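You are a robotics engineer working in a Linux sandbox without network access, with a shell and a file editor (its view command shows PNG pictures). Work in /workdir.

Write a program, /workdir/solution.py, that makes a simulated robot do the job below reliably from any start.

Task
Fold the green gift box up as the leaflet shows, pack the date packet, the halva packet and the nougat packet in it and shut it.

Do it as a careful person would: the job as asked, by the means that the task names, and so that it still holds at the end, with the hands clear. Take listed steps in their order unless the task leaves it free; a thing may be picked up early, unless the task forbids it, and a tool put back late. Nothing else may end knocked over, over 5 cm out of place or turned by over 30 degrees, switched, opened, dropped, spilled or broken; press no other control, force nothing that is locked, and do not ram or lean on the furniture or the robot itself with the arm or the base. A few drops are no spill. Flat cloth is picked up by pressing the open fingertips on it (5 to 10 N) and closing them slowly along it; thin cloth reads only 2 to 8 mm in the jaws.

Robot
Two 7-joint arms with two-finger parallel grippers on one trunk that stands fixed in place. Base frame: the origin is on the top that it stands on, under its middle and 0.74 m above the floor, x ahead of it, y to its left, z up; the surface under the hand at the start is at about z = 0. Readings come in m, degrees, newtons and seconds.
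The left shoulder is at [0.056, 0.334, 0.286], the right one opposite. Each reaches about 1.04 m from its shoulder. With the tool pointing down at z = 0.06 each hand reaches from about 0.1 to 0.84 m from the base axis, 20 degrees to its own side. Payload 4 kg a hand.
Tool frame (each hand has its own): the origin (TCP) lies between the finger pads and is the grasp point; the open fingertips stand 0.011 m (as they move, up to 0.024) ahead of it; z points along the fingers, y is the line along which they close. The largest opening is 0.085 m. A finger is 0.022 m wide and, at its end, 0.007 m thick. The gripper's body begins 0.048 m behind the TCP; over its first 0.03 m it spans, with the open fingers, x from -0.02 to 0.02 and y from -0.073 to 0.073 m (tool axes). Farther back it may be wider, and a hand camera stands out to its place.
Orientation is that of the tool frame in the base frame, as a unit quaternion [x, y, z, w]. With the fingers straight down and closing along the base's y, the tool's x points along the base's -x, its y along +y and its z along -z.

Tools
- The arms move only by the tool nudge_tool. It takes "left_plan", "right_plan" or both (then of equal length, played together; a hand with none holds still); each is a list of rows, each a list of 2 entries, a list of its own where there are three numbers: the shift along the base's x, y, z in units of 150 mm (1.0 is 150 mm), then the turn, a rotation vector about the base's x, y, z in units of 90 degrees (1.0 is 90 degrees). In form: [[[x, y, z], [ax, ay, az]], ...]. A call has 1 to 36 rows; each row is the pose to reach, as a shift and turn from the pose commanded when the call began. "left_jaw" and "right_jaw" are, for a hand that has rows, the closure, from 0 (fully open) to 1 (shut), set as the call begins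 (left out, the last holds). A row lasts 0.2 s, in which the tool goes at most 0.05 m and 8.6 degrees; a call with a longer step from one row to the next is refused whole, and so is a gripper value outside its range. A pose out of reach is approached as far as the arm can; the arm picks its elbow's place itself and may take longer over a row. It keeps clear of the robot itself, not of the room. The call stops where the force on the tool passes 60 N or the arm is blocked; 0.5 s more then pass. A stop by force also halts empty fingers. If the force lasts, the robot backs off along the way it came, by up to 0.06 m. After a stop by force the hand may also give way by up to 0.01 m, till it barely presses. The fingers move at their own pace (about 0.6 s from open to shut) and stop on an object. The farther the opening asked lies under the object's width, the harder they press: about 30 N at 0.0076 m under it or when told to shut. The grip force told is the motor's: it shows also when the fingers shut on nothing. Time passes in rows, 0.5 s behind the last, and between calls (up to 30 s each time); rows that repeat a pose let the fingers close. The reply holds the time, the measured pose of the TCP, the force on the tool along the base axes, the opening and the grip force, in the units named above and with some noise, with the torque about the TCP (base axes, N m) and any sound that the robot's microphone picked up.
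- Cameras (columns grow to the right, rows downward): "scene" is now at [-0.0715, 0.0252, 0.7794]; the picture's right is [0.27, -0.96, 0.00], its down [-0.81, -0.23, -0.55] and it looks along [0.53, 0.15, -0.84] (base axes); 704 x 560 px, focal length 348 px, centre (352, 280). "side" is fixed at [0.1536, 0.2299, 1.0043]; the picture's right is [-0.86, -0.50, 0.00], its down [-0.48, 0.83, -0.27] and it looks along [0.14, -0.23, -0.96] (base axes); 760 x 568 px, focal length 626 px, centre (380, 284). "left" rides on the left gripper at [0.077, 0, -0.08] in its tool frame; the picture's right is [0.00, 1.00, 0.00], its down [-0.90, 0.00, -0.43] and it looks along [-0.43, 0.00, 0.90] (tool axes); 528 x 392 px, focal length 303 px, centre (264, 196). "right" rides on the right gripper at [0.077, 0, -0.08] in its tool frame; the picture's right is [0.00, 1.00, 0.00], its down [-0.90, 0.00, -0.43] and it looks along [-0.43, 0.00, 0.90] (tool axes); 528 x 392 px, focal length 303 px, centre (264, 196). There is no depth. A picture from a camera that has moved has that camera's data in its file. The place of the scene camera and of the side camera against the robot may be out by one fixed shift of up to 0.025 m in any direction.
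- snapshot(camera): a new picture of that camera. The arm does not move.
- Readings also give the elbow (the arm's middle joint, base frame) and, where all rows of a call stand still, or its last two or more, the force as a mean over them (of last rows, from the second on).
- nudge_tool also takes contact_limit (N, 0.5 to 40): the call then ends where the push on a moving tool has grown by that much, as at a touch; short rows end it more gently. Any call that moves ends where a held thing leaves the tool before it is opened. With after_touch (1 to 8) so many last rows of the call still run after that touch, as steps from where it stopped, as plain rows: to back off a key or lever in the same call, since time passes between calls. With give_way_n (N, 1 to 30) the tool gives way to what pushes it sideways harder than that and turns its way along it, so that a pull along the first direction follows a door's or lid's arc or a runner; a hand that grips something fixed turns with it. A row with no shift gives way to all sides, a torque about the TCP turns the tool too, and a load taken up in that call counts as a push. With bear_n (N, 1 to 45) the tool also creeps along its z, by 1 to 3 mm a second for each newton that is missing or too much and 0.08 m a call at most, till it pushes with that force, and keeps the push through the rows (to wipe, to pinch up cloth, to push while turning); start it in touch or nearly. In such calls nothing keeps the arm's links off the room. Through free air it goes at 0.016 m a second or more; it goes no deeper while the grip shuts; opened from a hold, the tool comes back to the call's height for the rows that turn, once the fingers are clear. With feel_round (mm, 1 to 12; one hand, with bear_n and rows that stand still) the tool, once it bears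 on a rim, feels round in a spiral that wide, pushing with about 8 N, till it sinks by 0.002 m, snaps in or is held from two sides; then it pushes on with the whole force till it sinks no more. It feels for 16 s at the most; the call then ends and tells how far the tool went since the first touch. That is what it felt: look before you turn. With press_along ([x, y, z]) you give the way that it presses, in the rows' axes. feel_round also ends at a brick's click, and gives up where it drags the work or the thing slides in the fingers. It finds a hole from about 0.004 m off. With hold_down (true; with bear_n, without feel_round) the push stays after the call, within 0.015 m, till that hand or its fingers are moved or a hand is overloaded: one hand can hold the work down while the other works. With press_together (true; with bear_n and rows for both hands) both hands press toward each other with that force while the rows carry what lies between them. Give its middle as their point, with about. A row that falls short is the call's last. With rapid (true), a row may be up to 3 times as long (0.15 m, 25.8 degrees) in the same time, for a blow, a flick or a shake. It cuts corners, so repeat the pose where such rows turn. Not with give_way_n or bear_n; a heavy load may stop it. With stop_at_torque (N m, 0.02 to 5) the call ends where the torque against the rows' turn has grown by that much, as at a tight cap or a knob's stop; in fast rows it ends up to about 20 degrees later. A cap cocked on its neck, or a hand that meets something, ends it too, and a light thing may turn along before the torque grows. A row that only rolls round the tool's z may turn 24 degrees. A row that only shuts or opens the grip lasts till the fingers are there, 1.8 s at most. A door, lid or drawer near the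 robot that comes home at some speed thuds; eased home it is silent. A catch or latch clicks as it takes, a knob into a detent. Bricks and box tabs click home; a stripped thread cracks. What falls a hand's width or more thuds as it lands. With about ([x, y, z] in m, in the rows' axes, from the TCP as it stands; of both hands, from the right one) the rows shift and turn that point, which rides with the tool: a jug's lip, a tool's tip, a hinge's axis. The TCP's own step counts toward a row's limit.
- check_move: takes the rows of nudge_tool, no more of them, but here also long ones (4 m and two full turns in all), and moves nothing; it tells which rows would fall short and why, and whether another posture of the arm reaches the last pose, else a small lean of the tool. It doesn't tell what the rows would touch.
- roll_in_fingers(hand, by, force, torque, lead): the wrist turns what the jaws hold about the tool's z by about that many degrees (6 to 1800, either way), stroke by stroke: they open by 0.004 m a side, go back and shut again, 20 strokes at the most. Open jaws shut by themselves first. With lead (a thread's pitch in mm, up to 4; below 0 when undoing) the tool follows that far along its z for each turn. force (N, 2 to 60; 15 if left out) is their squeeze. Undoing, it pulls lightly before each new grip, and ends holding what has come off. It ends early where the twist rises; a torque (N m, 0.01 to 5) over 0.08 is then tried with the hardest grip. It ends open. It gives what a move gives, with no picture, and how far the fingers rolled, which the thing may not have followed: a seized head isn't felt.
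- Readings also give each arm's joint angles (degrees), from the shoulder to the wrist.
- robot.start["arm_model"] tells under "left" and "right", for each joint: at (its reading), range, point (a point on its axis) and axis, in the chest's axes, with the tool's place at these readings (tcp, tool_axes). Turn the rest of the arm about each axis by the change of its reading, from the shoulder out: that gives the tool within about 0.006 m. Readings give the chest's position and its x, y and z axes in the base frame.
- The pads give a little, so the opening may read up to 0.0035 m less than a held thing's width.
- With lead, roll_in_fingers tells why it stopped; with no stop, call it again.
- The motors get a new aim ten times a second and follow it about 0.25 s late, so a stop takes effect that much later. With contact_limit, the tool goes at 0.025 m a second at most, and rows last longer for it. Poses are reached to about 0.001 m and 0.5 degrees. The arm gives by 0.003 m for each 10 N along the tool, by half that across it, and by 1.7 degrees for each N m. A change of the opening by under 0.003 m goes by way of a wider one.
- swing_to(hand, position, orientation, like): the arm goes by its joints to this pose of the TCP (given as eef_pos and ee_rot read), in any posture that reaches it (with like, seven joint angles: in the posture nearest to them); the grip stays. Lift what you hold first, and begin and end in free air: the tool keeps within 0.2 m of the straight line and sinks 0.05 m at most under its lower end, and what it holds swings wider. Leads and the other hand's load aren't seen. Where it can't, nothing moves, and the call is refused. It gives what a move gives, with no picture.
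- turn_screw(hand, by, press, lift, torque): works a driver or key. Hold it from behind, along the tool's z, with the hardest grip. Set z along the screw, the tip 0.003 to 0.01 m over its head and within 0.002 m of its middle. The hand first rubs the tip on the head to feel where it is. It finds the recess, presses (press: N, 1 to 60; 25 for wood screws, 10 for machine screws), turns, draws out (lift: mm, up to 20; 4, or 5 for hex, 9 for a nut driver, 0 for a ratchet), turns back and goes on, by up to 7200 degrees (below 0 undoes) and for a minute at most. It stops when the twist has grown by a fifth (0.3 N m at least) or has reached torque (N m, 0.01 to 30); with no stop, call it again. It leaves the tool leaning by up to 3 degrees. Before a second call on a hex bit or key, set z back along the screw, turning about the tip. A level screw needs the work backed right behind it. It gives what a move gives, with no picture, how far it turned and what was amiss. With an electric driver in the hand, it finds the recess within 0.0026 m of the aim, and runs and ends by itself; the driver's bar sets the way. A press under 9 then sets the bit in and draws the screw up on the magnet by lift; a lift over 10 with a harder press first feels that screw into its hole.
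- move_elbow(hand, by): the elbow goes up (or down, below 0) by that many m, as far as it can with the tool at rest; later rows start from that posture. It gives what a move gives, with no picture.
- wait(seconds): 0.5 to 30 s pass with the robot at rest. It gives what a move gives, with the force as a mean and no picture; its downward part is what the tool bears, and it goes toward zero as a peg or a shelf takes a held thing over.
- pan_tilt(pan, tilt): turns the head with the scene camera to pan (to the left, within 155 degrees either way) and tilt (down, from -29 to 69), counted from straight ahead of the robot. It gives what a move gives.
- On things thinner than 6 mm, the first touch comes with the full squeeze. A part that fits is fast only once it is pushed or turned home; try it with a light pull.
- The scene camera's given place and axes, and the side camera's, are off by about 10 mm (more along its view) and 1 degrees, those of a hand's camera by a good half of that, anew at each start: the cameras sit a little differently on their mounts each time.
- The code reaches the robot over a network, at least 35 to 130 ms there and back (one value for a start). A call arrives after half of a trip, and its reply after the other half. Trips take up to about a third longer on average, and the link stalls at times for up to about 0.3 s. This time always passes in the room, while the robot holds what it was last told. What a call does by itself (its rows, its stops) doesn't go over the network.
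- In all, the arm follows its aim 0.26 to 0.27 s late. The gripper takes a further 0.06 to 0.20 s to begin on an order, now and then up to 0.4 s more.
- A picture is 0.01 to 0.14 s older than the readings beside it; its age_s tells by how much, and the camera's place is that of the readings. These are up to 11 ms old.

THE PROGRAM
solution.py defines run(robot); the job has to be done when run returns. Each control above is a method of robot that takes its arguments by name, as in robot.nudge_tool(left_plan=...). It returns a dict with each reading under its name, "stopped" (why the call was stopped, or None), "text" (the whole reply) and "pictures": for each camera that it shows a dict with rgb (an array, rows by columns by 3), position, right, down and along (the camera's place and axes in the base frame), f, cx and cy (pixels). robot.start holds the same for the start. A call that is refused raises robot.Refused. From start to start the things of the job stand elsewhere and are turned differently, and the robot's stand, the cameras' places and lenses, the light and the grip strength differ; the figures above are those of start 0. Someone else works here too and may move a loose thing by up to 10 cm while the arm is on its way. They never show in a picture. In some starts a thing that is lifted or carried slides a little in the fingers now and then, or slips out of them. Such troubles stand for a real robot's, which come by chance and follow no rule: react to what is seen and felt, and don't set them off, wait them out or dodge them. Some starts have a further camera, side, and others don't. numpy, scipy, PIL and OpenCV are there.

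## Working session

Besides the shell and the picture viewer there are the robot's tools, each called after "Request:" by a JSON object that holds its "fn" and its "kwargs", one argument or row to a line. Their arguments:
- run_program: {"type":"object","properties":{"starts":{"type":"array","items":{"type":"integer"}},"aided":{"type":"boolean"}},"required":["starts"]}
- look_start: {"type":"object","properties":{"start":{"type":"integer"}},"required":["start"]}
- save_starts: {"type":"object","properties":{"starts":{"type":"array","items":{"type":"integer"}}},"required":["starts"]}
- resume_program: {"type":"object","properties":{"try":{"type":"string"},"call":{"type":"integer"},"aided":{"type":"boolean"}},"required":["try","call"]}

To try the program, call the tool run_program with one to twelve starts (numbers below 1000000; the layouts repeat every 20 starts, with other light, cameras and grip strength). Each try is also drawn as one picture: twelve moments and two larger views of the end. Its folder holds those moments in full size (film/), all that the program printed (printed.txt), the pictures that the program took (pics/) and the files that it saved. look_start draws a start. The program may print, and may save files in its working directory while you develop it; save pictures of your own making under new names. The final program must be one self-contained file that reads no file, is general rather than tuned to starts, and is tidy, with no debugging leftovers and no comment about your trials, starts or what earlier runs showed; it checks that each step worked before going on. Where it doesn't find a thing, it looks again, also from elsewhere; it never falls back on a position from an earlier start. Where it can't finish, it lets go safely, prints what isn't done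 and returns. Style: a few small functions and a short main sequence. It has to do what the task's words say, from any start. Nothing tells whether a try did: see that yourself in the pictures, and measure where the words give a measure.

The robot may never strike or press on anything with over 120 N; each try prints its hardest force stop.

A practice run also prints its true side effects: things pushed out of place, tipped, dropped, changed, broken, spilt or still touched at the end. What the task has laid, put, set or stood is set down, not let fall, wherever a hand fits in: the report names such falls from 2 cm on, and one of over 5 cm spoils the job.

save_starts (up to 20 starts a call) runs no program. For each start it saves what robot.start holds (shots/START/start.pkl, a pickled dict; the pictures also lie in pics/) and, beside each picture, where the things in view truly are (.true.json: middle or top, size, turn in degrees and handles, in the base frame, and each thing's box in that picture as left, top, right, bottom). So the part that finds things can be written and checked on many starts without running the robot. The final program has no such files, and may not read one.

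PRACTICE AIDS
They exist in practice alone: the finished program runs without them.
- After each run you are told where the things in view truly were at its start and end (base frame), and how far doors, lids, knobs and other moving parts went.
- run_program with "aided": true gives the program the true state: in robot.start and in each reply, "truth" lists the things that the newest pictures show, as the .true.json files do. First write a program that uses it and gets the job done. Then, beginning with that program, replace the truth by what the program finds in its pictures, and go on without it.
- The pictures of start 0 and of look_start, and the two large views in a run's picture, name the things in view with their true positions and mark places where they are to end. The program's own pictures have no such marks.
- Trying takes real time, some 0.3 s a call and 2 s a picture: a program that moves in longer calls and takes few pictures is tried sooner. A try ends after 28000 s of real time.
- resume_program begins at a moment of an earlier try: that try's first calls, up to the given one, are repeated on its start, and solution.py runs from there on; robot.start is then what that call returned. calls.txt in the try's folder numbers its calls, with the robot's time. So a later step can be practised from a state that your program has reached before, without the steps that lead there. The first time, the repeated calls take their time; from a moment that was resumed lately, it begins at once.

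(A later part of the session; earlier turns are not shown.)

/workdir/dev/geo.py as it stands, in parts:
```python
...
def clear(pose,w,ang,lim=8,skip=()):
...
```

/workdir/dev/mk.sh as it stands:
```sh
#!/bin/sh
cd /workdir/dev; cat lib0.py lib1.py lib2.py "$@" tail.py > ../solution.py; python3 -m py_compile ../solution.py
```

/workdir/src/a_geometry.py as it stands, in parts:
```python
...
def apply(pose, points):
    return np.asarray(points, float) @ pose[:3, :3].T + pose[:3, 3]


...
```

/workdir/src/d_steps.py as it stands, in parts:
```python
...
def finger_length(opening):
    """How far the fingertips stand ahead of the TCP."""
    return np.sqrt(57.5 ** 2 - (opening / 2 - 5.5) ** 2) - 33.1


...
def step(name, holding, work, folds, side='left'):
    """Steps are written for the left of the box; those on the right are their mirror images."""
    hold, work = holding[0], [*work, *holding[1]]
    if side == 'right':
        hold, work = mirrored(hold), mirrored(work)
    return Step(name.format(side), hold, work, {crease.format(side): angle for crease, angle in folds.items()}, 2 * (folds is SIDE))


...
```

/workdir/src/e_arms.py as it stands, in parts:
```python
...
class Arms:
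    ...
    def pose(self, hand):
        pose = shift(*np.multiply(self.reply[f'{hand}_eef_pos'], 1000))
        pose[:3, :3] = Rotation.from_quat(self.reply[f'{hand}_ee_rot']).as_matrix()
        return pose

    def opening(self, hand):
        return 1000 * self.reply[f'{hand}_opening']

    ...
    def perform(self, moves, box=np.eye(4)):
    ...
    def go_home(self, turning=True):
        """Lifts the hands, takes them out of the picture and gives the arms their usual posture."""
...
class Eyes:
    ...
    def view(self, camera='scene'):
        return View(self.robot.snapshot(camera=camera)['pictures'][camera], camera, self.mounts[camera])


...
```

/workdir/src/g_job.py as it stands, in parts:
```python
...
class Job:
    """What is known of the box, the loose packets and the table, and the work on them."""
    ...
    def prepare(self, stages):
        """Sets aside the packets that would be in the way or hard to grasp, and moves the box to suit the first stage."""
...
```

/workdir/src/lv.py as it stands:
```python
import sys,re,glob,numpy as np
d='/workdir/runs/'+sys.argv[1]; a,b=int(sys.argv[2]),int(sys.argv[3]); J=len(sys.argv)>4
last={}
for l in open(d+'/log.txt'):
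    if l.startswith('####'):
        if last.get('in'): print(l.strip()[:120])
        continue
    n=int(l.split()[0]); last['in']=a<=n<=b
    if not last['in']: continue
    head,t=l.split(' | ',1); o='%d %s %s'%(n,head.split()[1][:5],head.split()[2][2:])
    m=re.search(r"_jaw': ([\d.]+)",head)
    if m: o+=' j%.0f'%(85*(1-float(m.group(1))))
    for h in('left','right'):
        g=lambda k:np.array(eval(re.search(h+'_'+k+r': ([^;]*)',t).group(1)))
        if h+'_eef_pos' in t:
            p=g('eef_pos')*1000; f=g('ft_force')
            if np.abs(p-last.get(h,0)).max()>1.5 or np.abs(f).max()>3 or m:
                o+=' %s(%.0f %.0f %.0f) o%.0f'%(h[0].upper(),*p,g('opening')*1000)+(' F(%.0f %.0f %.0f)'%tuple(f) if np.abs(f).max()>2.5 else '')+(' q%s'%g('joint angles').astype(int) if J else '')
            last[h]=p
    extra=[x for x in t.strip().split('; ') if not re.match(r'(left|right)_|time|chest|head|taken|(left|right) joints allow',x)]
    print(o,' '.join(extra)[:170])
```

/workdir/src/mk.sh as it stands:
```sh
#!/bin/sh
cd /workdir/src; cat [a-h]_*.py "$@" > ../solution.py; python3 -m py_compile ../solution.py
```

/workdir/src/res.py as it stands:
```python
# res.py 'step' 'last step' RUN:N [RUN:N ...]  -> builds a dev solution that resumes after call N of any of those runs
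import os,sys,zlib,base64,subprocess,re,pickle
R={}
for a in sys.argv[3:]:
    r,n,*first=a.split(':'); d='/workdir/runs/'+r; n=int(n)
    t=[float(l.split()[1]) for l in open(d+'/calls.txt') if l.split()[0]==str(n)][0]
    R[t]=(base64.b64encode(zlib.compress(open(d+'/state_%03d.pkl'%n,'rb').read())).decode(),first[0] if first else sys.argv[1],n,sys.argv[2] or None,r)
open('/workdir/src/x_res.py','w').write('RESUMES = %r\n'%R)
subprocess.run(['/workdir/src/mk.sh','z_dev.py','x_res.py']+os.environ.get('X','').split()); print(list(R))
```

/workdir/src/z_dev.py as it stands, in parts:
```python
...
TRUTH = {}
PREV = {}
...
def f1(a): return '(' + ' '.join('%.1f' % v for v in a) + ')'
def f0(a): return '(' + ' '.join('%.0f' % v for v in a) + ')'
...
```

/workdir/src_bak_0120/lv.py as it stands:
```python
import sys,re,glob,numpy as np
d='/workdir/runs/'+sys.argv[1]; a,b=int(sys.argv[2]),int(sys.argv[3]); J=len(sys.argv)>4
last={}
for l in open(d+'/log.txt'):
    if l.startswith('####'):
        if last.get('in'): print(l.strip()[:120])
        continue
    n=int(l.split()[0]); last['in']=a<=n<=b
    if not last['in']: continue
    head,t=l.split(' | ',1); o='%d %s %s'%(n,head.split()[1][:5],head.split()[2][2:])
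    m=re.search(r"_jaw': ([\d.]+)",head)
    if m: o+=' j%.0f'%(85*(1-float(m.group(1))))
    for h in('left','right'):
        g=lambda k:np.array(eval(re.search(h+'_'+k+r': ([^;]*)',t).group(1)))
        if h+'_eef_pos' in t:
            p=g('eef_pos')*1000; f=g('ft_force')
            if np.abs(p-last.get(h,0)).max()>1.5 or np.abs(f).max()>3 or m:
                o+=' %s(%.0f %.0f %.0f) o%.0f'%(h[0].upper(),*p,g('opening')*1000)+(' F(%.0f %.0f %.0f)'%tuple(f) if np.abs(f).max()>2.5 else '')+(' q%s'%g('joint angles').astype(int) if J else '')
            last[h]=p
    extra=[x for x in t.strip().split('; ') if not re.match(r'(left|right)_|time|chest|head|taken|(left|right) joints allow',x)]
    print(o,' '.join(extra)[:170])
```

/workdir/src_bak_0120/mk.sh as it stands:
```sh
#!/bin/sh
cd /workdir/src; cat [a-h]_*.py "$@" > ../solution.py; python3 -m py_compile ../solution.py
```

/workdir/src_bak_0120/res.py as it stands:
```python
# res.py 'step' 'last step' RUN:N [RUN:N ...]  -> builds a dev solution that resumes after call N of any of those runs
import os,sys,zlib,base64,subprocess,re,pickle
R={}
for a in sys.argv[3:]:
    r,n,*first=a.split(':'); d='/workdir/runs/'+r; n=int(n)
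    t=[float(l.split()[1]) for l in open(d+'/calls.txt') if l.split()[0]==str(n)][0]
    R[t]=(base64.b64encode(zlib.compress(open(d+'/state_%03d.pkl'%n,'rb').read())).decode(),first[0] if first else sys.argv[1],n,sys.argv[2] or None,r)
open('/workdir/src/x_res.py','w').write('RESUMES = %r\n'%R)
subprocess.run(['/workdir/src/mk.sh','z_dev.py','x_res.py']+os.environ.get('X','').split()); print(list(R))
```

```bash
cd /workdir/src; ./mk.sh z_dev.py; python3 t_plan.py 0 1 2 3 5 6 9 12 13 14 2>&1 | cut -c1-230
```

```text
 0 [296. 107.  -3.] | [285 100   0] 1.1 | [375  60 -18] 1.4 | [315 100   0] 1.4 | [345  80  -9] 1.2 | = 0.0 | = 0.0 | [330  60  -9] 1.1 11s
 1 [323.  88. -15.] | [285 100   0] 1.2 | [360  80 -27] 1.4 | [345 100  -9] 1.2 | = 0.0 | = 0.0 | = 0.1 | [345 100 -18] 1.1 10s
 2 [288.  86.  -1.] | = 0.2 | [360  80 -27] 1.4 | [300 140   0] 1.9 | [345 100  -9] 1.3 | = 0.0 | = 0.1 | [345 100 -18] 1.1
      awk2 halva right 0.2 -> [ 410. -120.   30.] 0.1 then -0.1 10s
 3 [285. 133.   8.] | [285 120   0] 1.1 | [360  80 -27] 1.5 | [315 140  -9] 2.2 | [315 100 -18] 1.2 | [300  80 -18] 1.1 | = 0.0 | = 0.0
      awk2 date left 1.0 -> [510. 320. 120.] 0.1 then 0.0
      awk14 halva right -0.1 -> [  90.  200. -150.] 0.9 then 0.1 10s
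 5 [334.  67.   9.] | [300 120   9] 1.3 | [405  80   0] 1.5 | [390 100   0] 1.1 | = 0.0 | = 0.0 | [345  80  -9] 1.2 | [330  60  -9] 1.1 10s
 6 [326. 113.   2.] | [285 120   0] 1.2 | [375  60 -18] 1.5 | [330 100   0] 1.3 | [330  60  -9] 1.2 | = 0.0 | = 0.0 | = 0.0
      awk38 nougat left 2.2 -> [130. -80.   0.] 0.2 then -0.1 11s
 9 [291. 194.  18.] | [270 160  18] 3.6 | [330 140 -36] 3.7 | [330 200  -9] 1.4 | = 0.0 | [330 200   0] 1.1 | [300 100   0] 1.4 | [300 100  -9] 1.1
      block halva right 0.0 -> [130. -80. 120.] 0.3 then 0.2
      block nougat right 1.4 -> [ 90. 100. -90.] 2.1 then 0.1 10s
12 [315. 125.   1.] | [285 120   0] 1.1 | [360  60 -27] 1.5 | [360 100  -9] 1.3 | = 0.0 | = 0.8 | [360 100 -18] 1.1 | = 0.4
      awk8 nougat right 0.3 -> [110. -40. 150.] 0.0 then 0.1 11s
13 [352. 124.  33.] | [270 200  18] 2.1 | [375 180 -27] 1.7 | [330 220  -9] 1.3 | [330 200  -9] 1.1 | [330 200   0] 1.1 | [300 160 -18] 1.3 | = 0.0
      awk10 nougat right 0.9 -> [ 90.  80. -90.] 0.1 then 0.1 10s
14 [325. 358. -26.] | [300 240  36] 4.3 | [390 260 -18] 2.9 | [300 300   9] 1.6 | [315 280   0] 1.1 | [315 280   9] 1.1 | [315 160  -9] 4.8 | [300 160 -18] 1.1
      block halva right -0.0 -> [170.  40. -60.] 0.6 then 0.0 9s
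```

Request:
{"fn": "run_program", "kwargs": {
  "starts": [21,30,22,36],
  "aided": true
}}

```text
start 21: the program ran to its end; ended at 723 s after 328 calls; force stops 0; side effects: none; picture: runs/053_start21/film.png
truly, at the start (base frame, m): green gift box middle [0.323, 0.088, 0.002], turned -105.0 degrees; date packet middle [0.493, 0.333, 0.011], turned -161.0 degrees; green gift box inside top [0.327, 0.087, 0.003], turned -105.0 degrees; halva packet middle [0.557, -0.116, 0.01], turned 10.0 degrees; nougat packet middle [0.146, -0.096, 0.01], turned 105.0 degrees; green gift box left inner wall middle [0.373, 0.273, 0.002], turned to 0.0 degrees (shut 90.0, open 0.0); green gift box left back ear middle [0.438, 0.183, 0.002], turned to 0.0 degrees (shut 90.0, open 0.0); green gift box left wall top middle [0.365, 0.243, 0.002], turned to 0.0 degrees (shut 90.0, open 0.0); green gift box left outer wall middle [0.356, 0.211, 0.002], turned to -0.0 degrees (shut 90.0, open 0.0); green gift box left lid wing middle [0.521, 0.147, 0.002], turned to 0.0 degrees (shut 90.0, open 0.0); green gift box right back ear middle [0.376, -0.051, 0.002], turned to 0.0 degrees (shut 90.0, open 0.0); green gift box right outer wall middle [0.29, -0.035, 0.002], turned to -0.0 degrees (shut 90.0, open 0.0); green gift box right wall top middle [0.282, -0.066, 0.002], turned to 0.0 degrees (shut 90.0, open 0.0); green gift box right lid wing middle [0.465, -0.062, 0.002], turned to 0.0 degrees (shut 90.0, open 0.0); green gift box left front ear middle [0.271, 0.227, 0.002], turned to -0.0 degrees (shut 90.0, open 0.0); green gift box right inner wall middle [0.274, -0.097, 0.002], turned to 0.0 degrees (shut 90.0, open 0.0)
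truly, at the end (base frame, m): green gift box middle [0.346, 0.1, 0.002], turned -99.0 degrees; date packet middle [0.493, 0.333, 0.011], turned -161.0 degrees; green gift box inside top [0.35, 0.1, 0.003], turned -99.0 degrees; halva packet middle [0.557, -0.116, 0.01], turned 10.0 degrees; nougat packet middle [0.146, -0.096, 0.01], turned 105.0 degrees; tea glass middle [0.42, -0.28, 0.038], turned 0.0 degrees; wooden handle bar middle [0.335, -0.2, 0.007], turned 0.0 degrees; tea glass middle [0.422, -0.36, 0.038], turned 0.0 degrees; tea glass middle [0.5, -0.285, 0.038], turned 0.0 degrees; wooden tea carrier middle [0.29, -0.405, 0.065], turned -90.0 degrees; green gift box right lid wing middle [0.434, -0.024, 0.101], turned to 0.0 degrees (shut 90.0, open 0.0); green gift box right wall top middle [0.324, -0.033, 0.05], turned to 35.3 degrees (shut 90.0, open 0.0); brass thumb nut middle [0.495, -0.205, 0.007], turned 0.0 degrees; tea glass middle [0.502, -0.365, 0.038], turned 0.0 degrees; tea glass middle [0.42, -0.44, 0.038], turned 0.0 degrees; green gift box right inner wall middle [0.328, -0.008, 0.065], turned to 69.4 degrees (shut 90.0, open 0.0)
truly, parts that move: green gift box left inner wall turns from 90 (shut) to 0 (open) degrees: 0 at the start, 0 to 0 on the way, -0 at the end; green gift box left back ear turns from 90 (shut) to 0 (open) degrees: 0 at the start, -42.9 to 159 on the way, 90.1 at the end; green gift box left wall top turns from 90 (shut) to 0 (open) degrees: 0 at the start, 0 to 0 on the way, -0 at the end; green gift box left outer wall turns from 90 (shut) to 0 (open) degrees: -0 at the start, -0 to 0.7 on the way, 0.4 at the end; green gift box left lid wing turns from 90 (shut) to 0 (open) degrees: 0 at the start, 0 to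 0 on the way, -0 at the end; green gift box right back ear turns from 90 (shut) to 0 (open) degrees: 0 at the start, -42.9 to 157.1 on the way, 89.4 at the end; green gift box right outer wall turns from 90 (shut) to 0 (open) degrees: -0 at the start, -0 to 90.4 on the way, 50.9 at the end; green gift box right wall top turns from 90 (shut) to 0 (open) degrees: 0 at the start, 0 to 71.1 on the way, 35.3 at the end
Stopped: the card does not stay folded. Not done: fold the right side, fold the left side, fold the left wing, fold the right wing, fold the flap, pack the date packet, pack the halva packet, pack the nougat packet, shut the lid.

start 30: the program ran to its end; ended at 1128 s after 449 calls; force stops 0; side effects: none; picture: runs/053_start30/film.png
truly, at the start (base frame, m): green gift box middle [0.25, 0.214, 0.002], turned -110.0 degrees; date packet middle [0.534, 0.384, 0.011], turned 102.0 degrees; green gift box inside top [0.254, 0.212, 0.003], turned -110.0 degrees; halva packet middle [0.413, -0.046, 0.01], turned -104.0 degrees; nougat packet middle [0.153, -0.043, 0.01], turned 163.0 degrees; green gift box right lid wing middle [0.379, 0.053, 0.002], turned to 0.0 degrees (shut 90.0, open 0.0); green gift box right back ear middle [0.291, 0.071, 0.002], turned to 0.0 degrees (shut 90.0, open 0.0); green gift box lid middle [0.414, 0.155, 0.002], turned to -0.0 degrees (shut 90.0, open 0.0); green gift box tuck flap middle [0.492, 0.128, 0.002], turned to -0.0 degrees (shut 90.0, open 0.0); brass thumb nut middle [0.445, -0.155, 0.007], turned 0.0 degrees; green gift box back wall middle [0.333, 0.184, 0.002], turned to -0.0 degrees (shut 90.0, open 0.0); wooden handle bar middle [0.285, -0.15, 0.007], turned 0.0 degrees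; green gift box right wall top middle [0.196, 0.063, 0.002], turned to 0.0 degrees (shut 90.0, open 0.0); green gift box right outer wall middle [0.207, 0.093, 0.002], turned to -0.0 degrees (shut 90.0, open 0.0); green gift box right inner wall middle [0.186, 0.033, 0.002], turned to 0.0 degrees (shut 90.0, open 0.0); tea glass middle [0.37, -0.23, 0.038], turned 0.0 degrees
truly, at the end (base frame, m): green gift box middle [0.292, 0.144, 0.002], turned -112.0 degrees; date packet middle [0.316, 0.198, 0.014], turned -20.0 degrees; green gift box inside top [0.296, 0.142, 0.003], turned -112.0 degrees; halva packet middle [0.276, 0.091, 0.013], turned 158.0 degrees; nougat packet middle [0.298, 0.144, 0.013], turned -21.0 degrees; tea glass middle [0.37, -0.23, 0.038], turned 0.0 degrees; tea glass middle [0.372, -0.31, 0.038], turned 0.0 degrees; tea glass middle [0.45, -0.235, 0.038], turned 0.0 degrees; tea glass middle [0.452, -0.315, 0.038], turned 0.0 degrees; tea glass middle [0.37, -0.39, 0.038], turned 0.0 degrees; wooden handle bar middle [0.285, -0.15, 0.007], turned 0.0 degrees; wooden tea carrier middle [0.24, -0.355, 0.065], turned -90.0 degrees; brass thumb nut middle [0.445, -0.155, 0.007], turned 0.0 degrees; tea glass middle [0.45, -0.395, 0.038], turned 0.0 degrees; tea infuser middle [0.45, -0.477, 0.039], turned 0.0 degrees; green gift box left wall top middle [0.327, 0.232, 0.06], turned to 88.8 degrees (shut 90.0, open 0.0)
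truly, parts that move: green gift box right lid wing turns from 90 (shut) to 0 (open) degrees: 0 at the start, 0 to 156.2 on the way, 92.4 at the end; green gift box right back ear turns from 90 (shut) to 0 (open) degrees: 0 at the start, -52.9 to 157.4 on the way, 89.5 at the end; green gift box lid turns from 90 (shut) to 0 (open) degrees: -0 at the start, -74.7 to 95 on the way, 94.9 at the end; green gift box tuck flap turns from 90 (shut) to 0 (open) degrees: -0 at the start, -0 to 127.9 on the way, 84.2 at the end; green gift box back wall turns from 90 (shut) to 0 (open) degrees: -0 at the start, -0 to 153.1 on the way, 87.1 at the end; green gift box right wall top turns from 90 (shut) to 0 (open) degrees: 0 at the start, 0 to 84.9 on the way, 81.4 at the end; green gift box right outer wall turns from 90 (shut) to 0 (open) degrees: -0 at the start, -0 to 90.4 on the way, 89.6 at the end; green gift box right inner wall turns from 90 (shut) to 0 (open) degrees: 0 at the start, 0 to 107.8 on the way, 97.8 at the end
203 t573 left side: (302 162 -18) e(-0.5 -1.8 0.5) fw=90 liw=87 low=90 lwt=93 (370 1154 1862 11869) c4 
290 t792 flap: (298 142 -19) e(-0.7 -2.2 0.4) tf=52 (582 1120 1263 9990) c4 
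  292 grip date left 0.83 (-0.7 -0.9 0.0)
  318 grip halva left 0.83 (0.1 1.6 1.0)
  344 grip nougat right 0.88 (1.0 0.3 0.0)
362 t921 pack the nougat packet: (299 142 -19) e(-0.9 -2.9 0.4)  (0) c4 d(4 59 1) h(5 -53 179) n(6 2 0)
Stopped: the lid does not stay shut. Not done: shut the lid.

start 22: the program ran to its end; ended at 637 s after 242 calls; force stops 0; side effects: none; picture: runs/053_start22/film.png
truly, at the start (base frame, m): green gift box middle [0.288, 0.086, 0.002], turned -91.0 degrees; date packet middle [0.547, 0.312, 0.011], turned 156.0 degrees; green gift box inside top [0.292, 0.086, 0.003], turned -91.0 degrees; halva packet middle [0.446, -0.104, 0.01], turned -162.0 degrees; nougat packet middle [0.091, -0.141, 0.01], turned 163.0 degrees; green gift box left lid wing middle [0.466, 0.191, 0.002], turned to 0.0 degrees (shut 90.0, open 0.0); green gift box left back ear middle [0.377, 0.206, 0.002], turned to 0.0 degrees (shut 90.0, open 0.0); tea glass middle [0.42, -0.28, 0.038], turned 0.0 degrees; tea glass middle [0.5, -0.285, 0.038], turned 0.0 degrees; brass thumb nut middle [0.495, -0.205, 0.007], turned 0.0 degrees; green gift box left inner wall middle [0.291, 0.278, 0.002], turned to 0.0 degrees (shut 90.0, open 0.0); wooden handle bar middle [0.335, -0.2, 0.007], turned 0.0 degrees; green gift box left wall top middle [0.291, 0.246, 0.002], turned to 0.0 degrees (shut 90.0, open 0.0); green gift box right lid wing middle [0.462, -0.025, 0.002], turned to 0.0 degrees (shut 90.0, open 0.0); green gift box right back ear middle [0.373, -0.037, 0.002], turned to 0.0 degrees (shut 90.0, open 0.0); green gift box left outer wall middle [0.29, 0.213, 0.002], turned to -0.0 degrees (shut 90.0, open 0.0)
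truly, at the end (base frame, m): green gift box middle [0.299, 0.139, 0.002], turned -81.0 degrees; date packet middle [0.547, 0.312, 0.011], turned 156.0 degrees; green gift box inside top [0.303, 0.14, 0.003], turned -81.0 degrees; halva packet middle [0.409, -0.122, 0.01], turned 61.0 degrees; nougat packet middle [0.091, -0.141, 0.01], turned 163.0 degrees; tea glass middle [0.42, -0.28, 0.038], turned 0.0 degrees; wooden handle bar middle [0.335, -0.2, 0.007], turned 0.0 degrees; tea glass middle [0.422, -0.36, 0.038], turned 0.0 degrees; tea glass middle [0.5, -0.285, 0.038], turned 0.0 degrees; wooden tea carrier middle [0.29, -0.405, 0.065], turned -90.0 degrees; brass thumb nut middle [0.495, -0.205, 0.007], turned 0.0 degrees; tea glass middle [0.502, -0.365, 0.038], turned 0.0 degrees; green gift box left lid wing middle [0.389, 0.263, 0.1], turned to -0.0 degrees (shut 90.0, open 0.0); tea glass middle [0.42, -0.44, 0.038], turned 0.0 degrees; green gift box left inner wall middle [0.27, 0.329, 0.003], turned to -0.0 degrees (shut 90.0, open 0.0); green gift box right wall top middle [0.32, 0.006, 0.05], turned to 35.9 degrees (shut 90.0, open 0.0)
truly, parts that move: green gift box left lid wing turns from 90 (shut) to 0 (open) degrees: 0 at the start, 0 to 0 on the way, -0 at the end; green gift box left back ear turns from 90 (shut) to 0 (open) degrees: 0 at the start, -39.3 to 154.6 on the way, 87.6 at the end; green gift box left inner wall turns from 90 (shut) to 0 (open) degrees: 0 at the start, 0 to 0 on the way, -0 at the end; green gift box left wall top turns from 90 (shut) to 0 (open) degrees: 0 at the start, 0 to 0 on the way, -0 at the end; green gift box right lid wing turns from 90 (shut) to 0 (open) degrees: 0 at the start, 0 to 0 on the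 way, -0 at the end; green gift box right back ear turns from 90 (shut) to 0 (open) degrees: 0 at the start, -39.3 to 158.5 on the way, 90.2 at the end; green gift box left outer wall turns from 90 (shut) to 0 (open) degrees: -0 at the start, -0 to 1.3 on the way, 0.7 at the end; green gift box right inner wall turns from 90 (shut) to 0 (open) degrees: 0 at the start, 0 to 116.6 on the way, 68.7 at the end
  26 grip halva right 0.81 (1.3 -0.9 1.0)
  25 aside halva (410 -120 -120) 0.1
Stopped: the card does not stay folded. Not done: fold the right side, fold the left side, fold the left wing, fold the right wing, fold the flap, pack the date packet, pack the halva packet, pack the nougat packet, shut the lid.

start 36: the program ran to its end; ended at 625 s after 251 calls; force stops 0; side effects: none; picture: runs/053_start36/film.png
truly, at the start (base frame, m): green gift box middle [0.297, 0.141, 0.002], turned -99.0 degrees; date packet middle [0.477, 0.322, 0.011], turned 157.0 degrees; green gift box inside top [0.301, 0.14, 0.003], turned -99.0 degrees; halva packet middle [0.465, -0.127, 0.01], turned 126.0 degrees; nougat packet middle [0.137, -0.078, 0.01], turned 40.0 degrees; green gift box right back ear middle [0.364, 0.008, 0.002], turned to 0.0 degrees (shut 90.0, open 0.0); green gift box right lid wing middle [0.454, 0.007, 0.002], turned to 0.0 degrees (shut 90.0, open 0.0); green gift box right wall top middle [0.273, -0.017, 0.002], turned to 0.0 degrees (shut 90.0, open 0.0); green gift box right outer wall middle [0.278, 0.015, 0.002], turned to -0.0 degrees (shut 90.0, open 0.0); green gift box right inner wall middle [0.268, -0.049, 0.002], turned to 0.0 degrees (shut 90.0, open 0.0); green gift box back wall middle [0.384, 0.127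, 0.002], turned to -0.0 degrees (shut 90.0, open 0.0); green gift box lid middle [0.47, 0.114, 0.002], turned to -0.0 degrees (shut 90.0, open 0.0); wooden handle bar middle [0.335, -0.2, 0.007], turned 0.0 degrees; green gift box right front ear middle [0.193, 0.034, 0.002], turned to -0.0 degrees (shut 90.0, open 0.0); brass thumb nut middle [0.495, -0.205, 0.007], turned 0.0 degrees; green gift box left lid wing middle [0.487, 0.221, 0.002], turned to 0.0 degrees (shut 90.0, open 0.0)
truly, at the end (base frame, m): green gift box middle [0.33, 0.104, 0.002], turned -99.0 degrees; date packet middle [0.477, 0.322, 0.011], turned 157.0 degrees; green gift box inside top [0.333, 0.104, 0.003], turned -99.0 degrees; halva packet middle [0.465, -0.127, 0.01], turned 126.0 degrees; nougat packet middle [0.137, -0.078, 0.01], turned 40.0 degrees; tea glass middle [0.42, -0.28, 0.038], turned 0.0 degrees; wooden handle bar middle [0.335, -0.2, 0.007], turned 0.0 degrees; tea glass middle [0.422, -0.36, 0.038], turned 0.0 degrees; tea glass middle [0.5, -0.285, 0.038], turned 0.0 degrees; wooden tea carrier middle [0.29, -0.405, 0.065], turned -90.0 degrees; green gift box right lid wing middle [0.423, -0.019, 0.099], turned to 0.0 degrees (shut 90.0, open 0.0); brass thumb nut middle [0.495, -0.205, 0.007], turned 0.0 degrees; green gift box right wall top middle [0.31, -0.029, 0.049], turned to 50.1 degrees (shut 90.0, open 0.0); tea glass middle [0.502, -0.365, 0.038], turned 0.0 degrees; green gift box right inner wall middle [0.313, -0.008, 0.072], turned to 38.3 degrees (shut 90.0, open 0.0); tea glass middle [0.42, -0.44, 0.038], turned 0.0 degrees
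truly, parts that move: green gift box right back ear turns from 90 (shut) to 0 (open) degrees: 0 at the start, -29 to 154.3 on the way, 87.5 at the end; green gift box right lid wing turns from 90 (shut) to 0 (open) degrees: 0 at the start, 0 to 0 on the way, 0 at the end; green gift box right wall top turns from 90 (shut) to 0 (open) degrees: 0 at the start, 0 to 105.2 on the way, 50.1 at the end; green gift box right outer wall turns from 90 (shut) to 0 (open) degrees: -0 at the start, -0 to 90.5 on the way, 49.9 at the end; green gift box right inner wall turns from 90 (shut) to 0 (open) degrees: 0 at the start, 0 to 120.6 on the way, 38.3 at the end; green gift box back wall turns from 90 (shut) to 0 (open) degrees: -0 at the start, -0 to 147.2 on the way, 81.4 at the end; green gift box lid turns from 90 (shut) to 0 (open) degrees: -0 at the start, -68.5 to 18.6 on the way, -38.1 at the end; green gift box right front ear turns from 90 (shut) to 0 (open) degrees: -0 at the start, -36.9 to 153.8 on the way, 85.8 at the end
Stopped: the card does not stay folded. Not done: fold the right side, fold the left side, fold the left wing, fold the right wing, fold the flap, pack the date packet, pack the halva packet, pack the nougat packet, shut the lid.
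```

```bash
cd /workdir/src; for r in 21 22 36 30; do echo == $r; grep "^####" ../runs/053_start$r/log.txt | cut -c1-150 | head -14; done; python3 t_side.py 053_start21,'right ears',right 053_start22,'right ears',right 053_start36,'right ears',right 053_start30,'right ears',right 053_start30,'right side',left
```

```text
== 21
#### 24 t52 look at the table: (324 88 -15) e(-0.7 -0.7 0.1)  () c0 
#### tow (285 100 0) off (3 -6 -0)
#### 52 t151 raise the front wall: (293 94 -0) e(-0.6 -0.7 0.2) fw=89 lfe=-20 rfe=-20 (919 2124 3843 16444) c0 
#### 76 t225 raise the back wall: (292 95 -0) e(-0.7 -0.0 0.2) bw=83 l=-35 lbe=-20 rbe=-20 (950 2035 3739 19060) c0 
#### tow (375 60 -18) off (1 -2 0)
#### 105 t308 left ears in: (375 58 -18) e(-0.3 -0.5 -0.1) bw=79 fw=84 lbe=90 lfe=88 (999 1179 1328 17438) c0 
#### tow (345 100 -9) off (1 -1 0)
#### 132 t384 right ears in: (346 99 -9) e(-0.8 -0.3 -0.1) rbe=89 rfe=88 (953 1128 1426 17324) c0 
#### end
== 22
#### 24 t54 look at the table: (289 88 -1) e(-0.6 -1.9 0.1)  () c0 
#### grip halva right 0.81 (1.3 -0.9 1.0)
#### aside halva (410 -120 -120) 0.1
#### 62 t165 raise the front wall: (294 87 -1) e(-0.5 -1.9 0.1) fw=89 lfe=-18 rfe=-18 (521 1463 2818 12520) c0 
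#### 89 t242 raise the back wall: (292 88 -1) e(-0.3 -2.3 0.1) bw=83 l=-34 lbe=-18 rbe=-18 (609 1481 2562 14369) c0 
#### tow (360 80 -27) off (1 1 -0)
#### 118 t333 left ears in: (361 81 -27) e(0.3 -2.0 0.3) bw=79 fw=85 lbe=88 lfe=88 (569 656 783 12776) c0 
#### tow (300 140 9) off (1 -0 -0)
#### 147 t412 right ears in: (301 140 9) e(-0.9 -1.8 0.2) l=-37 rbe=90 rfe=88 (553 681 860 13671) c0 
#### end
== 36
#### 24 t53 look at the table: (298 140 -9) e(-0.8 0.8 -0.3)  () c0 
#### tow (285 120 0) off (-0 7 -2)
#### 53 t149 raise the front wall: (289 126 -2) e(-0.3 0.5 -0.3) fw=88 lfe=-17 rfe=-17 (712 1447 2446 9830) c0 
#### 78 t224 raise the back wall: (287 128 -2) e(-0.5 0.7 -0.2) bw=81 l=-34 lbe=-13 rbe=-13 (660 1336 2264 11304) c0 
#### tow (375 60 -18) off (2 -1 -0)
#### 107 t305 left ears in: (376 59 -18) e(-1.1 -0.1 0.3) bw=78 fw=84 lbe=89 lfe=88 (813 908 1011 10628) c0 
#### tow (330 100 -9) off (-1 4 1)
#### 135 t381 right ears in: (329 104 -8) e(-0.5 0.7 0.2) rbe=88 rfe=87 (715 815 994 10619) c0 
#### end
== 30
#### 24 t54 look at the table: (250 214 -20) e(0.1 -0.3 -0.4)  () c0 
#### tow (255 160 18) off (-3 11 -2)
#### 53 t158 raise the front wall: (252 170 16) e(-0.1 -0.8 -0.1) fw=91 lfe=-28 rfe=-28 (704 2145 3911 16165) c0 
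#### 80 t239 raise the back wall: (250 170 16) e(-0.3 -0.5 -0.1) bw=85 l=-38 lbe=-28 rbe=-28 (629 2027 2808 18126) c0 
#### tow (360 100 -27) off (-2 -1 -0)
#### 109 t334 left ears in: (358 101 -27) e(0.5 -0.3 0.5) bw=81 fw=86 lbe=88 lfe=89 (723 787 965 15609) c0 
#### tow (300 200 -9) off (-1 -1 0)
#### 136 t414 right ears in: (299 200 -9) e(0.3 -0.5 -0.1) l=-40 rbe=90 rfe=89 (844 945 1234 15853) c0 
#### 165 t480 right side: (299 202 -9) e(0.1 -2.0 0.3) bw=84 riw=95 row=90 rwt=84 (555 1489 2943 13406) c2 
#### tow (300 160 -18) off (0 -0 0)
#### 203 t573 left side: (302 162 -18) e(-0.5 -1.8 0.5) fw=90 liw=87 low=90 lwt=93 (370 1154 1862 11869) c4 
#### tow (300 160 -9) off (0 0 -1)
#### 237 t659 left wing: (302 165 -10) e(-0.3 -2.7 0.3) l=-36 llw=92 (267 720 750 11596) c4 
#### tow (300 140 -18) off (0 -1 -0)
053_start21  | 2 84.3 47.5 o57 f3 | 2 76.4 34.9 o46 f2 | 2 80.3 22.5 o38 f3 | 2 85.3 15.3 o28 f4 | 1 88.5 19.8 o22 f-3 | 1 91.9 21.6 o15 f-4 | -1 94.5 13.6 o10 f1 | 2 94.8 2.8 o10 f6 | 2 92.4 42.0 o17 f-0
053_start22  | 0 82.5 48.4 o57 f4 | -0 76.7 35.0 o46 f2 | 1 80.1 24.3 o36 f3 | 1 84.4 15.0 o29 f2 | 0 88.0 18.3 o21 f-0 | 0 90.2 21.7 o16 f-1 | 2 93.6 10.0 o9 f17 | -0 91.3 42.4 o16 f-0 | 2 93.7 7.0 o9 f15
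053_start36  | 1 84.9 47.5 o57 f4 | -1 77.7 33.9 o46 f3 | -1 81.4 22.3 o38 f2 | -1 85.7 17.3 o28 f6 | -0 88.3 16.4 o23 f-1 | -0 90.9 18.8 o17 f-1 | -0 95.3 5.1 o10 f-4 | -0 95.3 5.0 o9 f6 | -2 93.4 43.1 o16 f-1
053_start30  | -1 83.5 48.3 o57 f3 | 0 77.4 36.1 o47 f3 | -0 80.5 24.3 o37 f2 | 0 85.5 15.8 o28 f2 | -0 89.0 19.2 o22 f-0 | 0 92.2 21.6 o13 f-4 | -1 92.8 22.1 o12 f6 | 0 94.2 15.7 o9 f-5 | 0 94.4 7.1 o9 f8
053_start30 T | 19 41.6 46.5 o57 f2 | 19 35.6 34.8 o48 f4 | 20 39.2 22.9 o38 f2 | 21 44.7 15.2 o28 f0 | 22 48.1 18.5 o22 f0 | 23 50.5 21.4 o18 f-0 | 25 53.7 12.3 o13 f-1* | 25 53.9 11.6 o10 f30 | 21 53.7 41.2 o16 f-1
```

```bash
cd /workdir/src; python3 lv.py 053_start21 133 162 | cut -c1-190; echo; python3 lv.py 053_start22 148 176 | cut -c1-190 | tail -20; echo; python3 lv.py 053_start36 146 164 | cut -c1-190;  echo; python3 lv.py 053_start30 146 165 | cut -c1-190
```

```text
133 snaps None 
134 nudge 397.6 j4 L(358 157 54) o4 R(330 -250 250) o4 
135 nudge 398.4 L(360 156 29) o4 F(-1 -1 6) 
136 nudge 400.1 L(361 156 28) o4 F(-2 -2 20) 
137 snaps None 
138 nudge 403.9 j56 L(361 156 28) o4 F(-2 -0 19) R(310 -140 27) o56 
139 nudge 408.3 L(361 156 28) o4 F(-0 1 19) R(309 -130 20) o57 F(-2 -8 4) 
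140 nudge 411.1 L(361 156 28) o4 F(-1 2 20) R(325 -33 122) o57 
141 nudge 414.1 L(361 156 28) o4 F(-1 2 21) R(322 -57 116) o56 
142 nudge 416.6 L(361 156 28) o4 F(-1 2 21) R(333 10 66) o57 F(2 1 3) 
143 nudge 417.8 j46 L(361 156 28) o4 F(-1 1 20) R(334 20 56) o46 
144 nudge 419.0 j37 L(361 156 28) o4 F(-1 2 20) R(334 17 45) o38 F(-1 2 3) 
145 nudge 420.0 j28 L(361 156 28) o4 F(-2 2 21) R(334 14 39) o28 F(0 -1 4) 
146 nudge 422.3 j21 L(361 156 28) o4 F(-1 1 19) R(332 11 44) o22 F(-1 -1 -3) 
147 nudge 423.5 j15 L(361 156 28) o4 F(-1 2 21) R(332 8 46) o15 F(1 -3 -4) 
148 nudge 425.8 j8 L(361 156 28) o4 F(-1 2 20) R(330 6 38) o10 F(-2 -3 1) stopped in row 8 (right hand): the held thing left the tool the commanded pose is now the measured one
149 nudge 427.0 j8 L(361 156 28) o4 F(-1 1 20) R(332 5 27) o10 F(-1 -2 6) 
150 nudge 429.5 j16 L(361 156 28) o4 F(-1 2 20) R(332 8 66) o17 F(0 3 -0) 
151 nudge 432.5 j6 L(361 156 28) o4 F(-1 1 20) R(332 5 27) o9 F(-0 -2 11) 
152 nudge 437.3 j22 L(361 156 28) o4 F(-1 1 20) R(332 5 106) o22 
153 nudge 438.3 j4 L(361 156 28) o4 F(-1 2 20) R(334 11 89) o4 
154 nudge 439.9 L(361 156 28) o4 F(-1 1 20) R(335 18 86) o4 F(1 4 19) 
155 nudge 440.9 L(361 156 28) o4 F(0 1 21) R(333 14 106) o4 stopped in row 3 (right hand): the held thing left the tool the commanded pose is now the measured one
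156 nudge 442.3 L(361 156 28) o4 F(-2 1 21) R(331 9 242) o4 
157 nudge 443.8 L(355 158 239) o4 
158 nudge 447.8 L(350 520 241) o4 R(329 -253 247) o4 
159 swing 448.7 L(350 520 250) o4 
160 swing 450.8 R(330 -250 249) o4 
161 snaps None 
162 snaps None 

157 nudge 443.5 L(294 199 28) o2 F(0 2 20) R(325 -15 118) o56 
158 nudge 446.1 L(294 199 28) o2 F(0 2 19) R(314 51 67) o57 F(1 1 4) 
159 nudge 447.4 j46 L(294 199 28) o2 F(-0 2 19) R(312 58 56) o46 
160 nudge 448.6 j37 L(294 199 28) o2 F(0 4 19) R(313 56 47) o36 F(0 -0 3) 
161 nudge 450.4 j28 L(294 199 28) o2 F(-0 2 18) R(314 54 39) o29 
162 nudge 451.4 j21 L(294 199 28) o2 F(-0 2 21) R(314 51 42) o21 
163 nudge 453.2 j15 L(294 199 29) o2 F(-0 3 20) R(314 49 46) o16 
164 nudge 455.9 j8 L(294 199 28) o2 F(-1 2 19) R(316 46 34) o9 F(-1 -6 17) 
165 nudge 458.6 j16 L(294 199 28) o2 F(1 3 20) R(314 48 67) o16 
166 nudge 461.8 j6 L(294 199 28) o2 F(-0 3 19) R(317 46 31) o9 F(1 -5 15) 
167 nudge 465.8 j22 L(294 199 28) o2 F(-1 2 20) R(315 46 110) o22 
168 nudge 466.8 j4 L(294 199 28) o2 F(-0 2 18) R(313 53 90) o4 
169 nudge 468.4 L(294 199 28) o2 F(-0 3 20) R(312 59 86) o4 F(-4 5 16) 
170 nudge 469.8 L(294 199 28) o2 F(-0 1 19) R(314 52 244) o4 
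171 nudge 471.5 L(290 199 236) o4 
172 nudge 476.1 L(348 521 243) o4 R(329 -251 251) o4 
173 swing 477.2 L(350 520 250) o4 
174 swing 478.9 
175 snaps None 
176 snaps None 

146 nudge 414.0 j46 L(340 163 28) o1 F(-1 0 20) R(317 24 55) o46 F(0 0 3) 
147 nudge 415.1 j37 L(340 163 28) o1 F(-1 0 20) R(317 22 45) o38 
148 nudge 416.1 j28 L(340 163 28) o1 F(-1 1 21) R(316 19 41) o28 F(-0 1 6) 
149 nudge 417.1 j21 L(340 163 28) o1 F(-1 1 20) R(316 18 40) o23 F(1 3 -1) 
150 nudge 418.2 j15 L(340 162 29) o1 F(-2 0 20) R(316 15 43) o17 F(1 7 -1) 
151 nudge 420.6 j8 L(340 162 28) o1 F(-3 -0 21) R(316 11 30) o10 F(1 1 -4) stopped in row 8 (right hand): the held thing left the tool the commanded pose is now the measured one
152 nudge 421.3 j8 L(340 162 28) o1 F(-2 -0 20) R(316 11 29) o9 F(-1 1 6) 
153 nudge 423.9 j16 L(340 162 28) o0 F(-2 0 20) R(314 13 67) o16 F(1 4 -1) 
154 nudge 426.9 j6 L(340 162 28) o0 F(-1 -0 20) R(317 11 38) o9 F(-2 -1 20) 
155 nudge 430.8 j22 L(340 162 28) o0 F(-1 -0 20) R(316 11 111) o22 
156 nudge 431.8 j4 L(340 162 28) o0 F(-1 -1 21) R(316 19 94) o4 
157 nudge 433.4 L(340 162 28) o0 F(-1 -1 21) R(318 22 87) o4 F(0 2 15) 
158 nudge 434.7 L(340 162 28) o0 F(-0 0 21) R(317 20 246) o4 
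159 nudge 436.3 L(343 163 234) o4 
160 nudge 440.4 L(350 520 242) o4 R(330 -250 252) o4 
161 swing 441.3 L(350 520 250) o4 
162 swing 442.9 
163 snaps None 
164 snaps None 

146 nudge 447.4 L(312 260 28) o0 F(-1 2 20) R(284 112 67) o57 F(0 1 3) 
147 nudge 448.6 j46 L(312 260 28) o0 F(-1 2 20) R(286 119 57) o47 F(0 -0 3) 
148 nudge 449.9 j37 L(312 260 28) o0 F(-1 2 19) R(286 117 47) o37 
149 nudge 451.0 j28 L(312 260 28) o0 F(-1 2 20) R(286 114 40) o28 
150 nudge 452.0 j21 L(312 260 28) o0 F(-1 1 20) R(285 111 43) o22 
151 nudge 453.3 j15 L(312 260 29) o0 F(-2 2 20) R(285 108 46) o13 F(1 -3 -4) 
152 nudge 454.5 j8 L(312 260 28) o0 F(-1 1 19) R(284 107 46) o12 F(0 -0 6) stopped in row 3 (right hand): the held thing left the tool the commanded pose is now the measured one
153 nudge 456.1 j8 L(312 260 29) o1 F(-0 0 22) R(284 106 40) o9 F(1 3 -5) stopped in row 5 (right hand): the held thing left the tool the commanded pose is now the measured one
154 nudge 457.4 j8 L(312 260 28) o0 F(-0 1 20) R(284 106 32) o9 F(-0 -2 8) 
155 nudge 460.0 j16 L(312 260 28) o0 F(-2 2 20) R(284 106 68) o17 
156 nudge 463.1 j6 L(312 260 28) o0 F(-0 2 21) R(285 106 35) o9 F(-1 -6 21) heard: click, click
157 nudge 467.3 j22 L(312 260 28) o0 F(-1 1 19) R(285 106 111) o22 
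158 nudge 468.4 j4 L(312 260 28) o0 F(-0 1 20) R(285 114 92) o4 
159 nudge 470.1 L(312 260 28) o0 F(-0 2 18) R(286 114 85) o4 F(-0 -1 14) 
160 nudge 471.7 L(312 260 28) o0 F(-1 2 20) R(287 113 248) o4 
161 nudge 473.3 L(312 258 236) o4 
162 nudge 477.4 L(350 521 244) o4 R(331 -251 252) o4 
163 swing 478.5 L(350 520 250) o4 
164 swing 479.5 R(330 -250 250) o4 
165 snaps None 
#### 165 t480 right side: (299 202 -9) e(0.1 -2.0 0.3) bw=84 riw=95 row=90 rwt=84 (555 1489 2943 13406) c2
```

```bash
cd /workdir/src; for r in ../runs/044_*; do echo $(basename $r) $(grep -E "^#### .*(front wall|back wall|ears in|right side)" $r/log.txt | grep -oE "\b(fw|bw|rwt|riw|lbe|lfe)=[-0-9]+|: \(" | tr '\n' ' ' | sed 's/: (/|/g'); done; cat > x3.py <<'E'
def show(job, tag, hand):
    A = job.arms; rep = A.reply; job.eyes.view(hand); job.eyes.view(); PREV.clear()
    tip = apply(np.linalg.inv(job.box) @ A.pose(hand), (0, 0, finger_length(A.opening(hand))))
    AN = {''.join(w[0] for w in k[15:].split()): t['now'] for k, t in TRUTH.items() if 'now' in t and k.startswith('green')}
    print(tag, 'tip', f1(tip), 'o%.0f g%.0f' % (1000 * rep[hand + '_opening'], rep[hand + '_gripper_force']), 'F', f0(rep[hand + '_ft_force']), ' '.join('%s=%.1f' % (k, AN[k]) for k in (hand[0] + 'ow', hand[0] + 'wt', hand[0] + 'iw', 'bw', 'fw', hand[0] + 'be', hand[0] + 'fe')), 'z%.1f' % (1000 * TRUTH['green gift box']['centre'][2]), 'c%d' % A.clicks)
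def fold(job, step, later):
    A = job.arms; job.prepare(later); c0 = A.clicks; A.perform(step.hold, job.box); hand = step.work[0].hand
    A.perform(step.work[:4], job.box)
    for k, m in enumerate(step.work[4:]):
        A.perform([m], job.box)
        if m.hand == hand: show(job, k, hand)
    A.go_home()
    job.folds = job.shape = {**job.folds, **step.folds}
Job.fold = fold
E
X=x3.py python3 res.py 'fold the right side' 'fold the right side' 053_start21:132 053_start22:147 053_start36:135
```

```text
044_start1 | fw=92 lfe=-32 | bw=85 lbe=-26 | bw=81 fw=88 lbe=89 lfe=89 | | bw=84 riw=95 rwt=85
044_start10 | fw=91 lfe=-27 | bw=85 lbe=-29 | bw=80 fw=87 lbe=89 lfe=88 | | bw=85 riw=93 rwt=86
044_start12 | fw=92 lfe=-30 | bw=82 lbe=-15 | bw=78 fw=88 lbe=88 lfe=88 |
044_start13 | fw=91 lfe=-28 | bw=85 lbe=-28 | bw=80 fw=87 lbe=90 lfe=88 |
044_start14
044_start17 | fw=91 lfe=-29 | bw=85 lbe=-29 | bw=77 fw=88 lbe=93 lfe=91 | bw=80 | bw=85 riw=88 rwt=91
044_start18 | fw=91 lfe=-29 | bw=85 lbe=-29 | bw=81 fw=86 lbe=90 lfe=88 | | bw=84 riw=91 rwt=88
044_start3 | fw=91 lfe=-27 | bw=86 lbe=-29 | bw=81 fw=87 lbe=90 lfe=89 |
044_start5 | fw=92 lfe=-31 | bw=83 lbe=-20 | bw=79 fw=87 lbe=90 lfe=88 |
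044_start6 | fw=91 lfe=-27 | bw=85 lbe=-28 | bw=80 fw=87 lbe=90 lfe=88 |
044_start7 | fw=92 lfe=-30 | bw=85 lbe=-28
044_start9
[383.8, 412.0, 380.6]
```

Request:
{"fn": "resume_program", "kwargs": {
  "try": "053_start21",
  "call": 132,
  "aided": true
}}

```text
start 21: the program ran to its end; ended at 462 s after 60 calls; force stops 0; side effects: none; picture: runs/054_start21/film.png
truly, at the start (base frame, m): green gift box middle [0.323, 0.088, 0.002], turned -105.0 degrees; date packet middle [0.493, 0.333, 0.011], turned -161.0 degrees; green gift box inside top [0.327, 0.087, 0.003], turned -105.0 degrees; halva packet middle [0.557, -0.116, 0.01], turned 10.0 degrees; nougat packet middle [0.146, -0.096, 0.01], turned 105.0 degrees; green gift box left inner wall middle [0.373, 0.273, 0.002], turned to 0.0 degrees (shut 90.0, open 0.0); green gift box left back ear middle [0.438, 0.183, 0.002], turned to 0.0 degrees (shut 90.0, open 0.0); green gift box left wall top middle [0.365, 0.243, 0.002], turned to 0.0 degrees (shut 90.0, open 0.0); green gift box left outer wall middle [0.356, 0.211, 0.002], turned to -0.0 degrees (shut 90.0, open 0.0); green gift box left lid wing middle [0.521, 0.147, 0.002], turned to 0.0 degrees (shut 90.0, open 0.0); green gift box right back ear middle [0.376, -0.051, 0.002], turned to 0.0 degrees (shut 90.0, open 0.0); green gift box right outer wall middle [0.29, -0.035, 0.002], turned to -0.0 degrees (shut 90.0, open 0.0); green gift box right wall top middle [0.282, -0.066, 0.002], turned to 0.0 degrees (shut 90.0, open 0.0); green gift box right lid wing middle [0.465, -0.062, 0.002], turned to 0.0 degrees (shut 90.0, open 0.0); green gift box left front ear middle [0.271, 0.227, 0.002], turned to -0.0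 degrees (shut 90.0, open 0.0); green gift box right inner wall middle [0.274, -0.097, 0.002], turned to 0.0 degrees (shut 90.0, open 0.0)
truly, at the end (base frame, m): green gift box middle [0.346, 0.099, 0.002], turned -99.0 degrees; date packet middle [0.493, 0.333, 0.011], turned -161.0 degrees; green gift box inside top [0.35, 0.098, 0.003], turned -99.0 degrees; halva packet middle [0.557, -0.116, 0.01], turned 10.0 degrees; nougat packet middle [0.146, -0.096, 0.01], turned 105.0 degrees; tea glass middle [0.42, -0.28, 0.038], turned 0.0 degrees; wooden handle bar middle [0.335, -0.2, 0.007], turned 0.0 degrees; tea glass middle [0.422, -0.36, 0.038], turned 0.0 degrees; tea glass middle [0.5, -0.285, 0.038], turned 0.0 degrees; wooden tea carrier middle [0.29, -0.405, 0.065], turned -90.0 degrees; green gift box right inner wall middle [0.316, -0.09, 0.002], turned to -0.0 degrees (shut 90.0, open 0.0); brass thumb nut middle [0.495, -0.205, 0.007], turned 0.0 degrees; tea glass middle [0.502, -0.365, 0.038], turned 0.0 degrees; tea glass middle [0.42, -0.44, 0.038], turned 0.0 degrees; green gift box right lid wing middle [0.462, -0.029, 0.083], turned to 0.0 degrees (shut 90.0, open 0.0); green gift box right wall top middle [0.321, -0.059, 0.002], turned to -0.0 degrees (shut 90.0, open 0.0)
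truly, parts that move: green gift box left inner wall turns from 90 (shut) to 0 (open) degrees: 0 at the start, 0 to 0 on the way, -0 at the end; green gift box left back ear turns from 90 (shut) to 0 (open) degrees: 0 at the start, -42.2 to 159.3 on the way, 90.3 at the end; green gift box left wall top turns from 90 (shut) to 0 (open) degrees: 0 at the start, 0 to 0 on the way, -0 at the end; green gift box left outer wall turns from 90 (shut) to 0 (open) degrees: -0 at the start, -0 to 0.8 on the way, 0.7 at the end; green gift box left lid wing turns from 90 (shut) to 0 (open) degrees: 0 at the start, 0 to 0 on the way, 0 at the end; green gift box right back ear turns from 90 (shut) to 0 (open) degrees: 0 at the start, -42.2 to 156.4 on the way, 74.9 at the end; green gift box right outer wall turns from 90 (shut) to 0 (open) degrees: -0 at the start, -0 to 0.3 on the way, 0.1 at the end; green gift box right wall top turns from 90 (shut) to 0 (open) degrees: 0 at the start, 0 to 0 on the way, -0 at the end
  136 search halva (562 -106 11)
0 tip (-0.5 -85.1 45.8) o56 g0 F (-0 0 -0) row=0.1 rwt=-0.0 riw=-0.0 bw=65.9 fw=85.5 rbe=88.6 rfe=87.8 z2.0 c0
1 tip (-1.1 -77.2 34.0) o46 g0 F (0 0 0) row=0.1 rwt=-0.0 riw=-0.0 bw=65.9 fw=85.5 rbe=88.6 rfe=87.8 z2.0 c0
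2 tip (0.2 -81.8 22.6) o37 g0 F (0 -0 0) row=0.1 rwt=-0.0 riw=-0.0 bw=65.9 fw=85.5 rbe=88.6 rfe=87.8 z2.0 c0
3 tip (0.6 -86.7 15.0) o27 g0 F (1 0 -0) row=0.1 rwt=-0.0 riw=-0.0 bw=65.9 fw=85.5 rbe=88.6 rfe=87.8 z2.0 c0
4 tip (0.1 -89.3 19.1) o21 g0 F (-0 0 0) row=0.1 rwt=-0.0 riw=-0.0 bw=65.9 fw=85.5 rbe=88.6 rfe=87.8 z2.0 c0
5 tip (0.0 -91.9 22.0) o15 g0 F (0 -0 -1) row=0.1 rwt=-0.0 riw=-0.0 bw=65.9 fw=85.5 rbe=85.7 rfe=87.8 z2.0 c0
6 tip (-0.2 -92.2 4.1) o10 g4 F (-1 4 5) row=0.1 rwt=-0.0 riw=-0.0 bw=66.7 fw=85.5 rbe=76.4 rfe=87.8 z2.0 c0
7 tip (1.3 -94.5 41.5) o16 g0 F (1 -1 2) row=0.1 rwt=-0.0 riw=-0.0 bw=66.1 fw=85.5 rbe=74.7 rfe=87.8 z2.0 c0
8 tip (1.0 -89.6 5.6) o8 g6 F (-0 6 8) row=0.1 rwt=-0.0 riw=-0.0 bw=67.2 fw=85.5 rbe=79.5 rfe=87.8 z2.0 c0
9 tip (-0.6 -95.5 85.4) o22 g0 F (-1 0 0) row=0.1 rwt=-0.0 riw=-0.0 bw=66.1 fw=85.5 rbe=74.2 rfe=87.8 z2.0 c0
10 tip (0.1 -87.9 66.7) o4 g0 F (-0 1 0) row=0.1 rwt=-0.0 riw=-0.0 bw=66.1 fw=85.5 rbe=74.2 rfe=87.8 z2.0 c0
11 tip (1.2 -87.7 60.8) o4 g2 F (-4 -3 17) row=0.1 rwt=-0.0 riw=-0.0 bw=65.7 fw=85.5 rbe=75.2 rfe=87.8 z2.0 c0
12 tip (0.5 -86.1 220.5) o4 g0 F (0 0 -0) row=0.1 rwt=-0.0 riw=-0.0 bw=65.8 fw=85.5 rbe=74.9 rfe=87.8 z2.0 c0
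195 t462 right side: (379 83 -9) e(-35.3 10.5 0.3) bw=66 fw=86 l=-37 lbe=90 lfe=88 rbe=75 rfe=88 () c0 
The box is folded, packed and shut.
```

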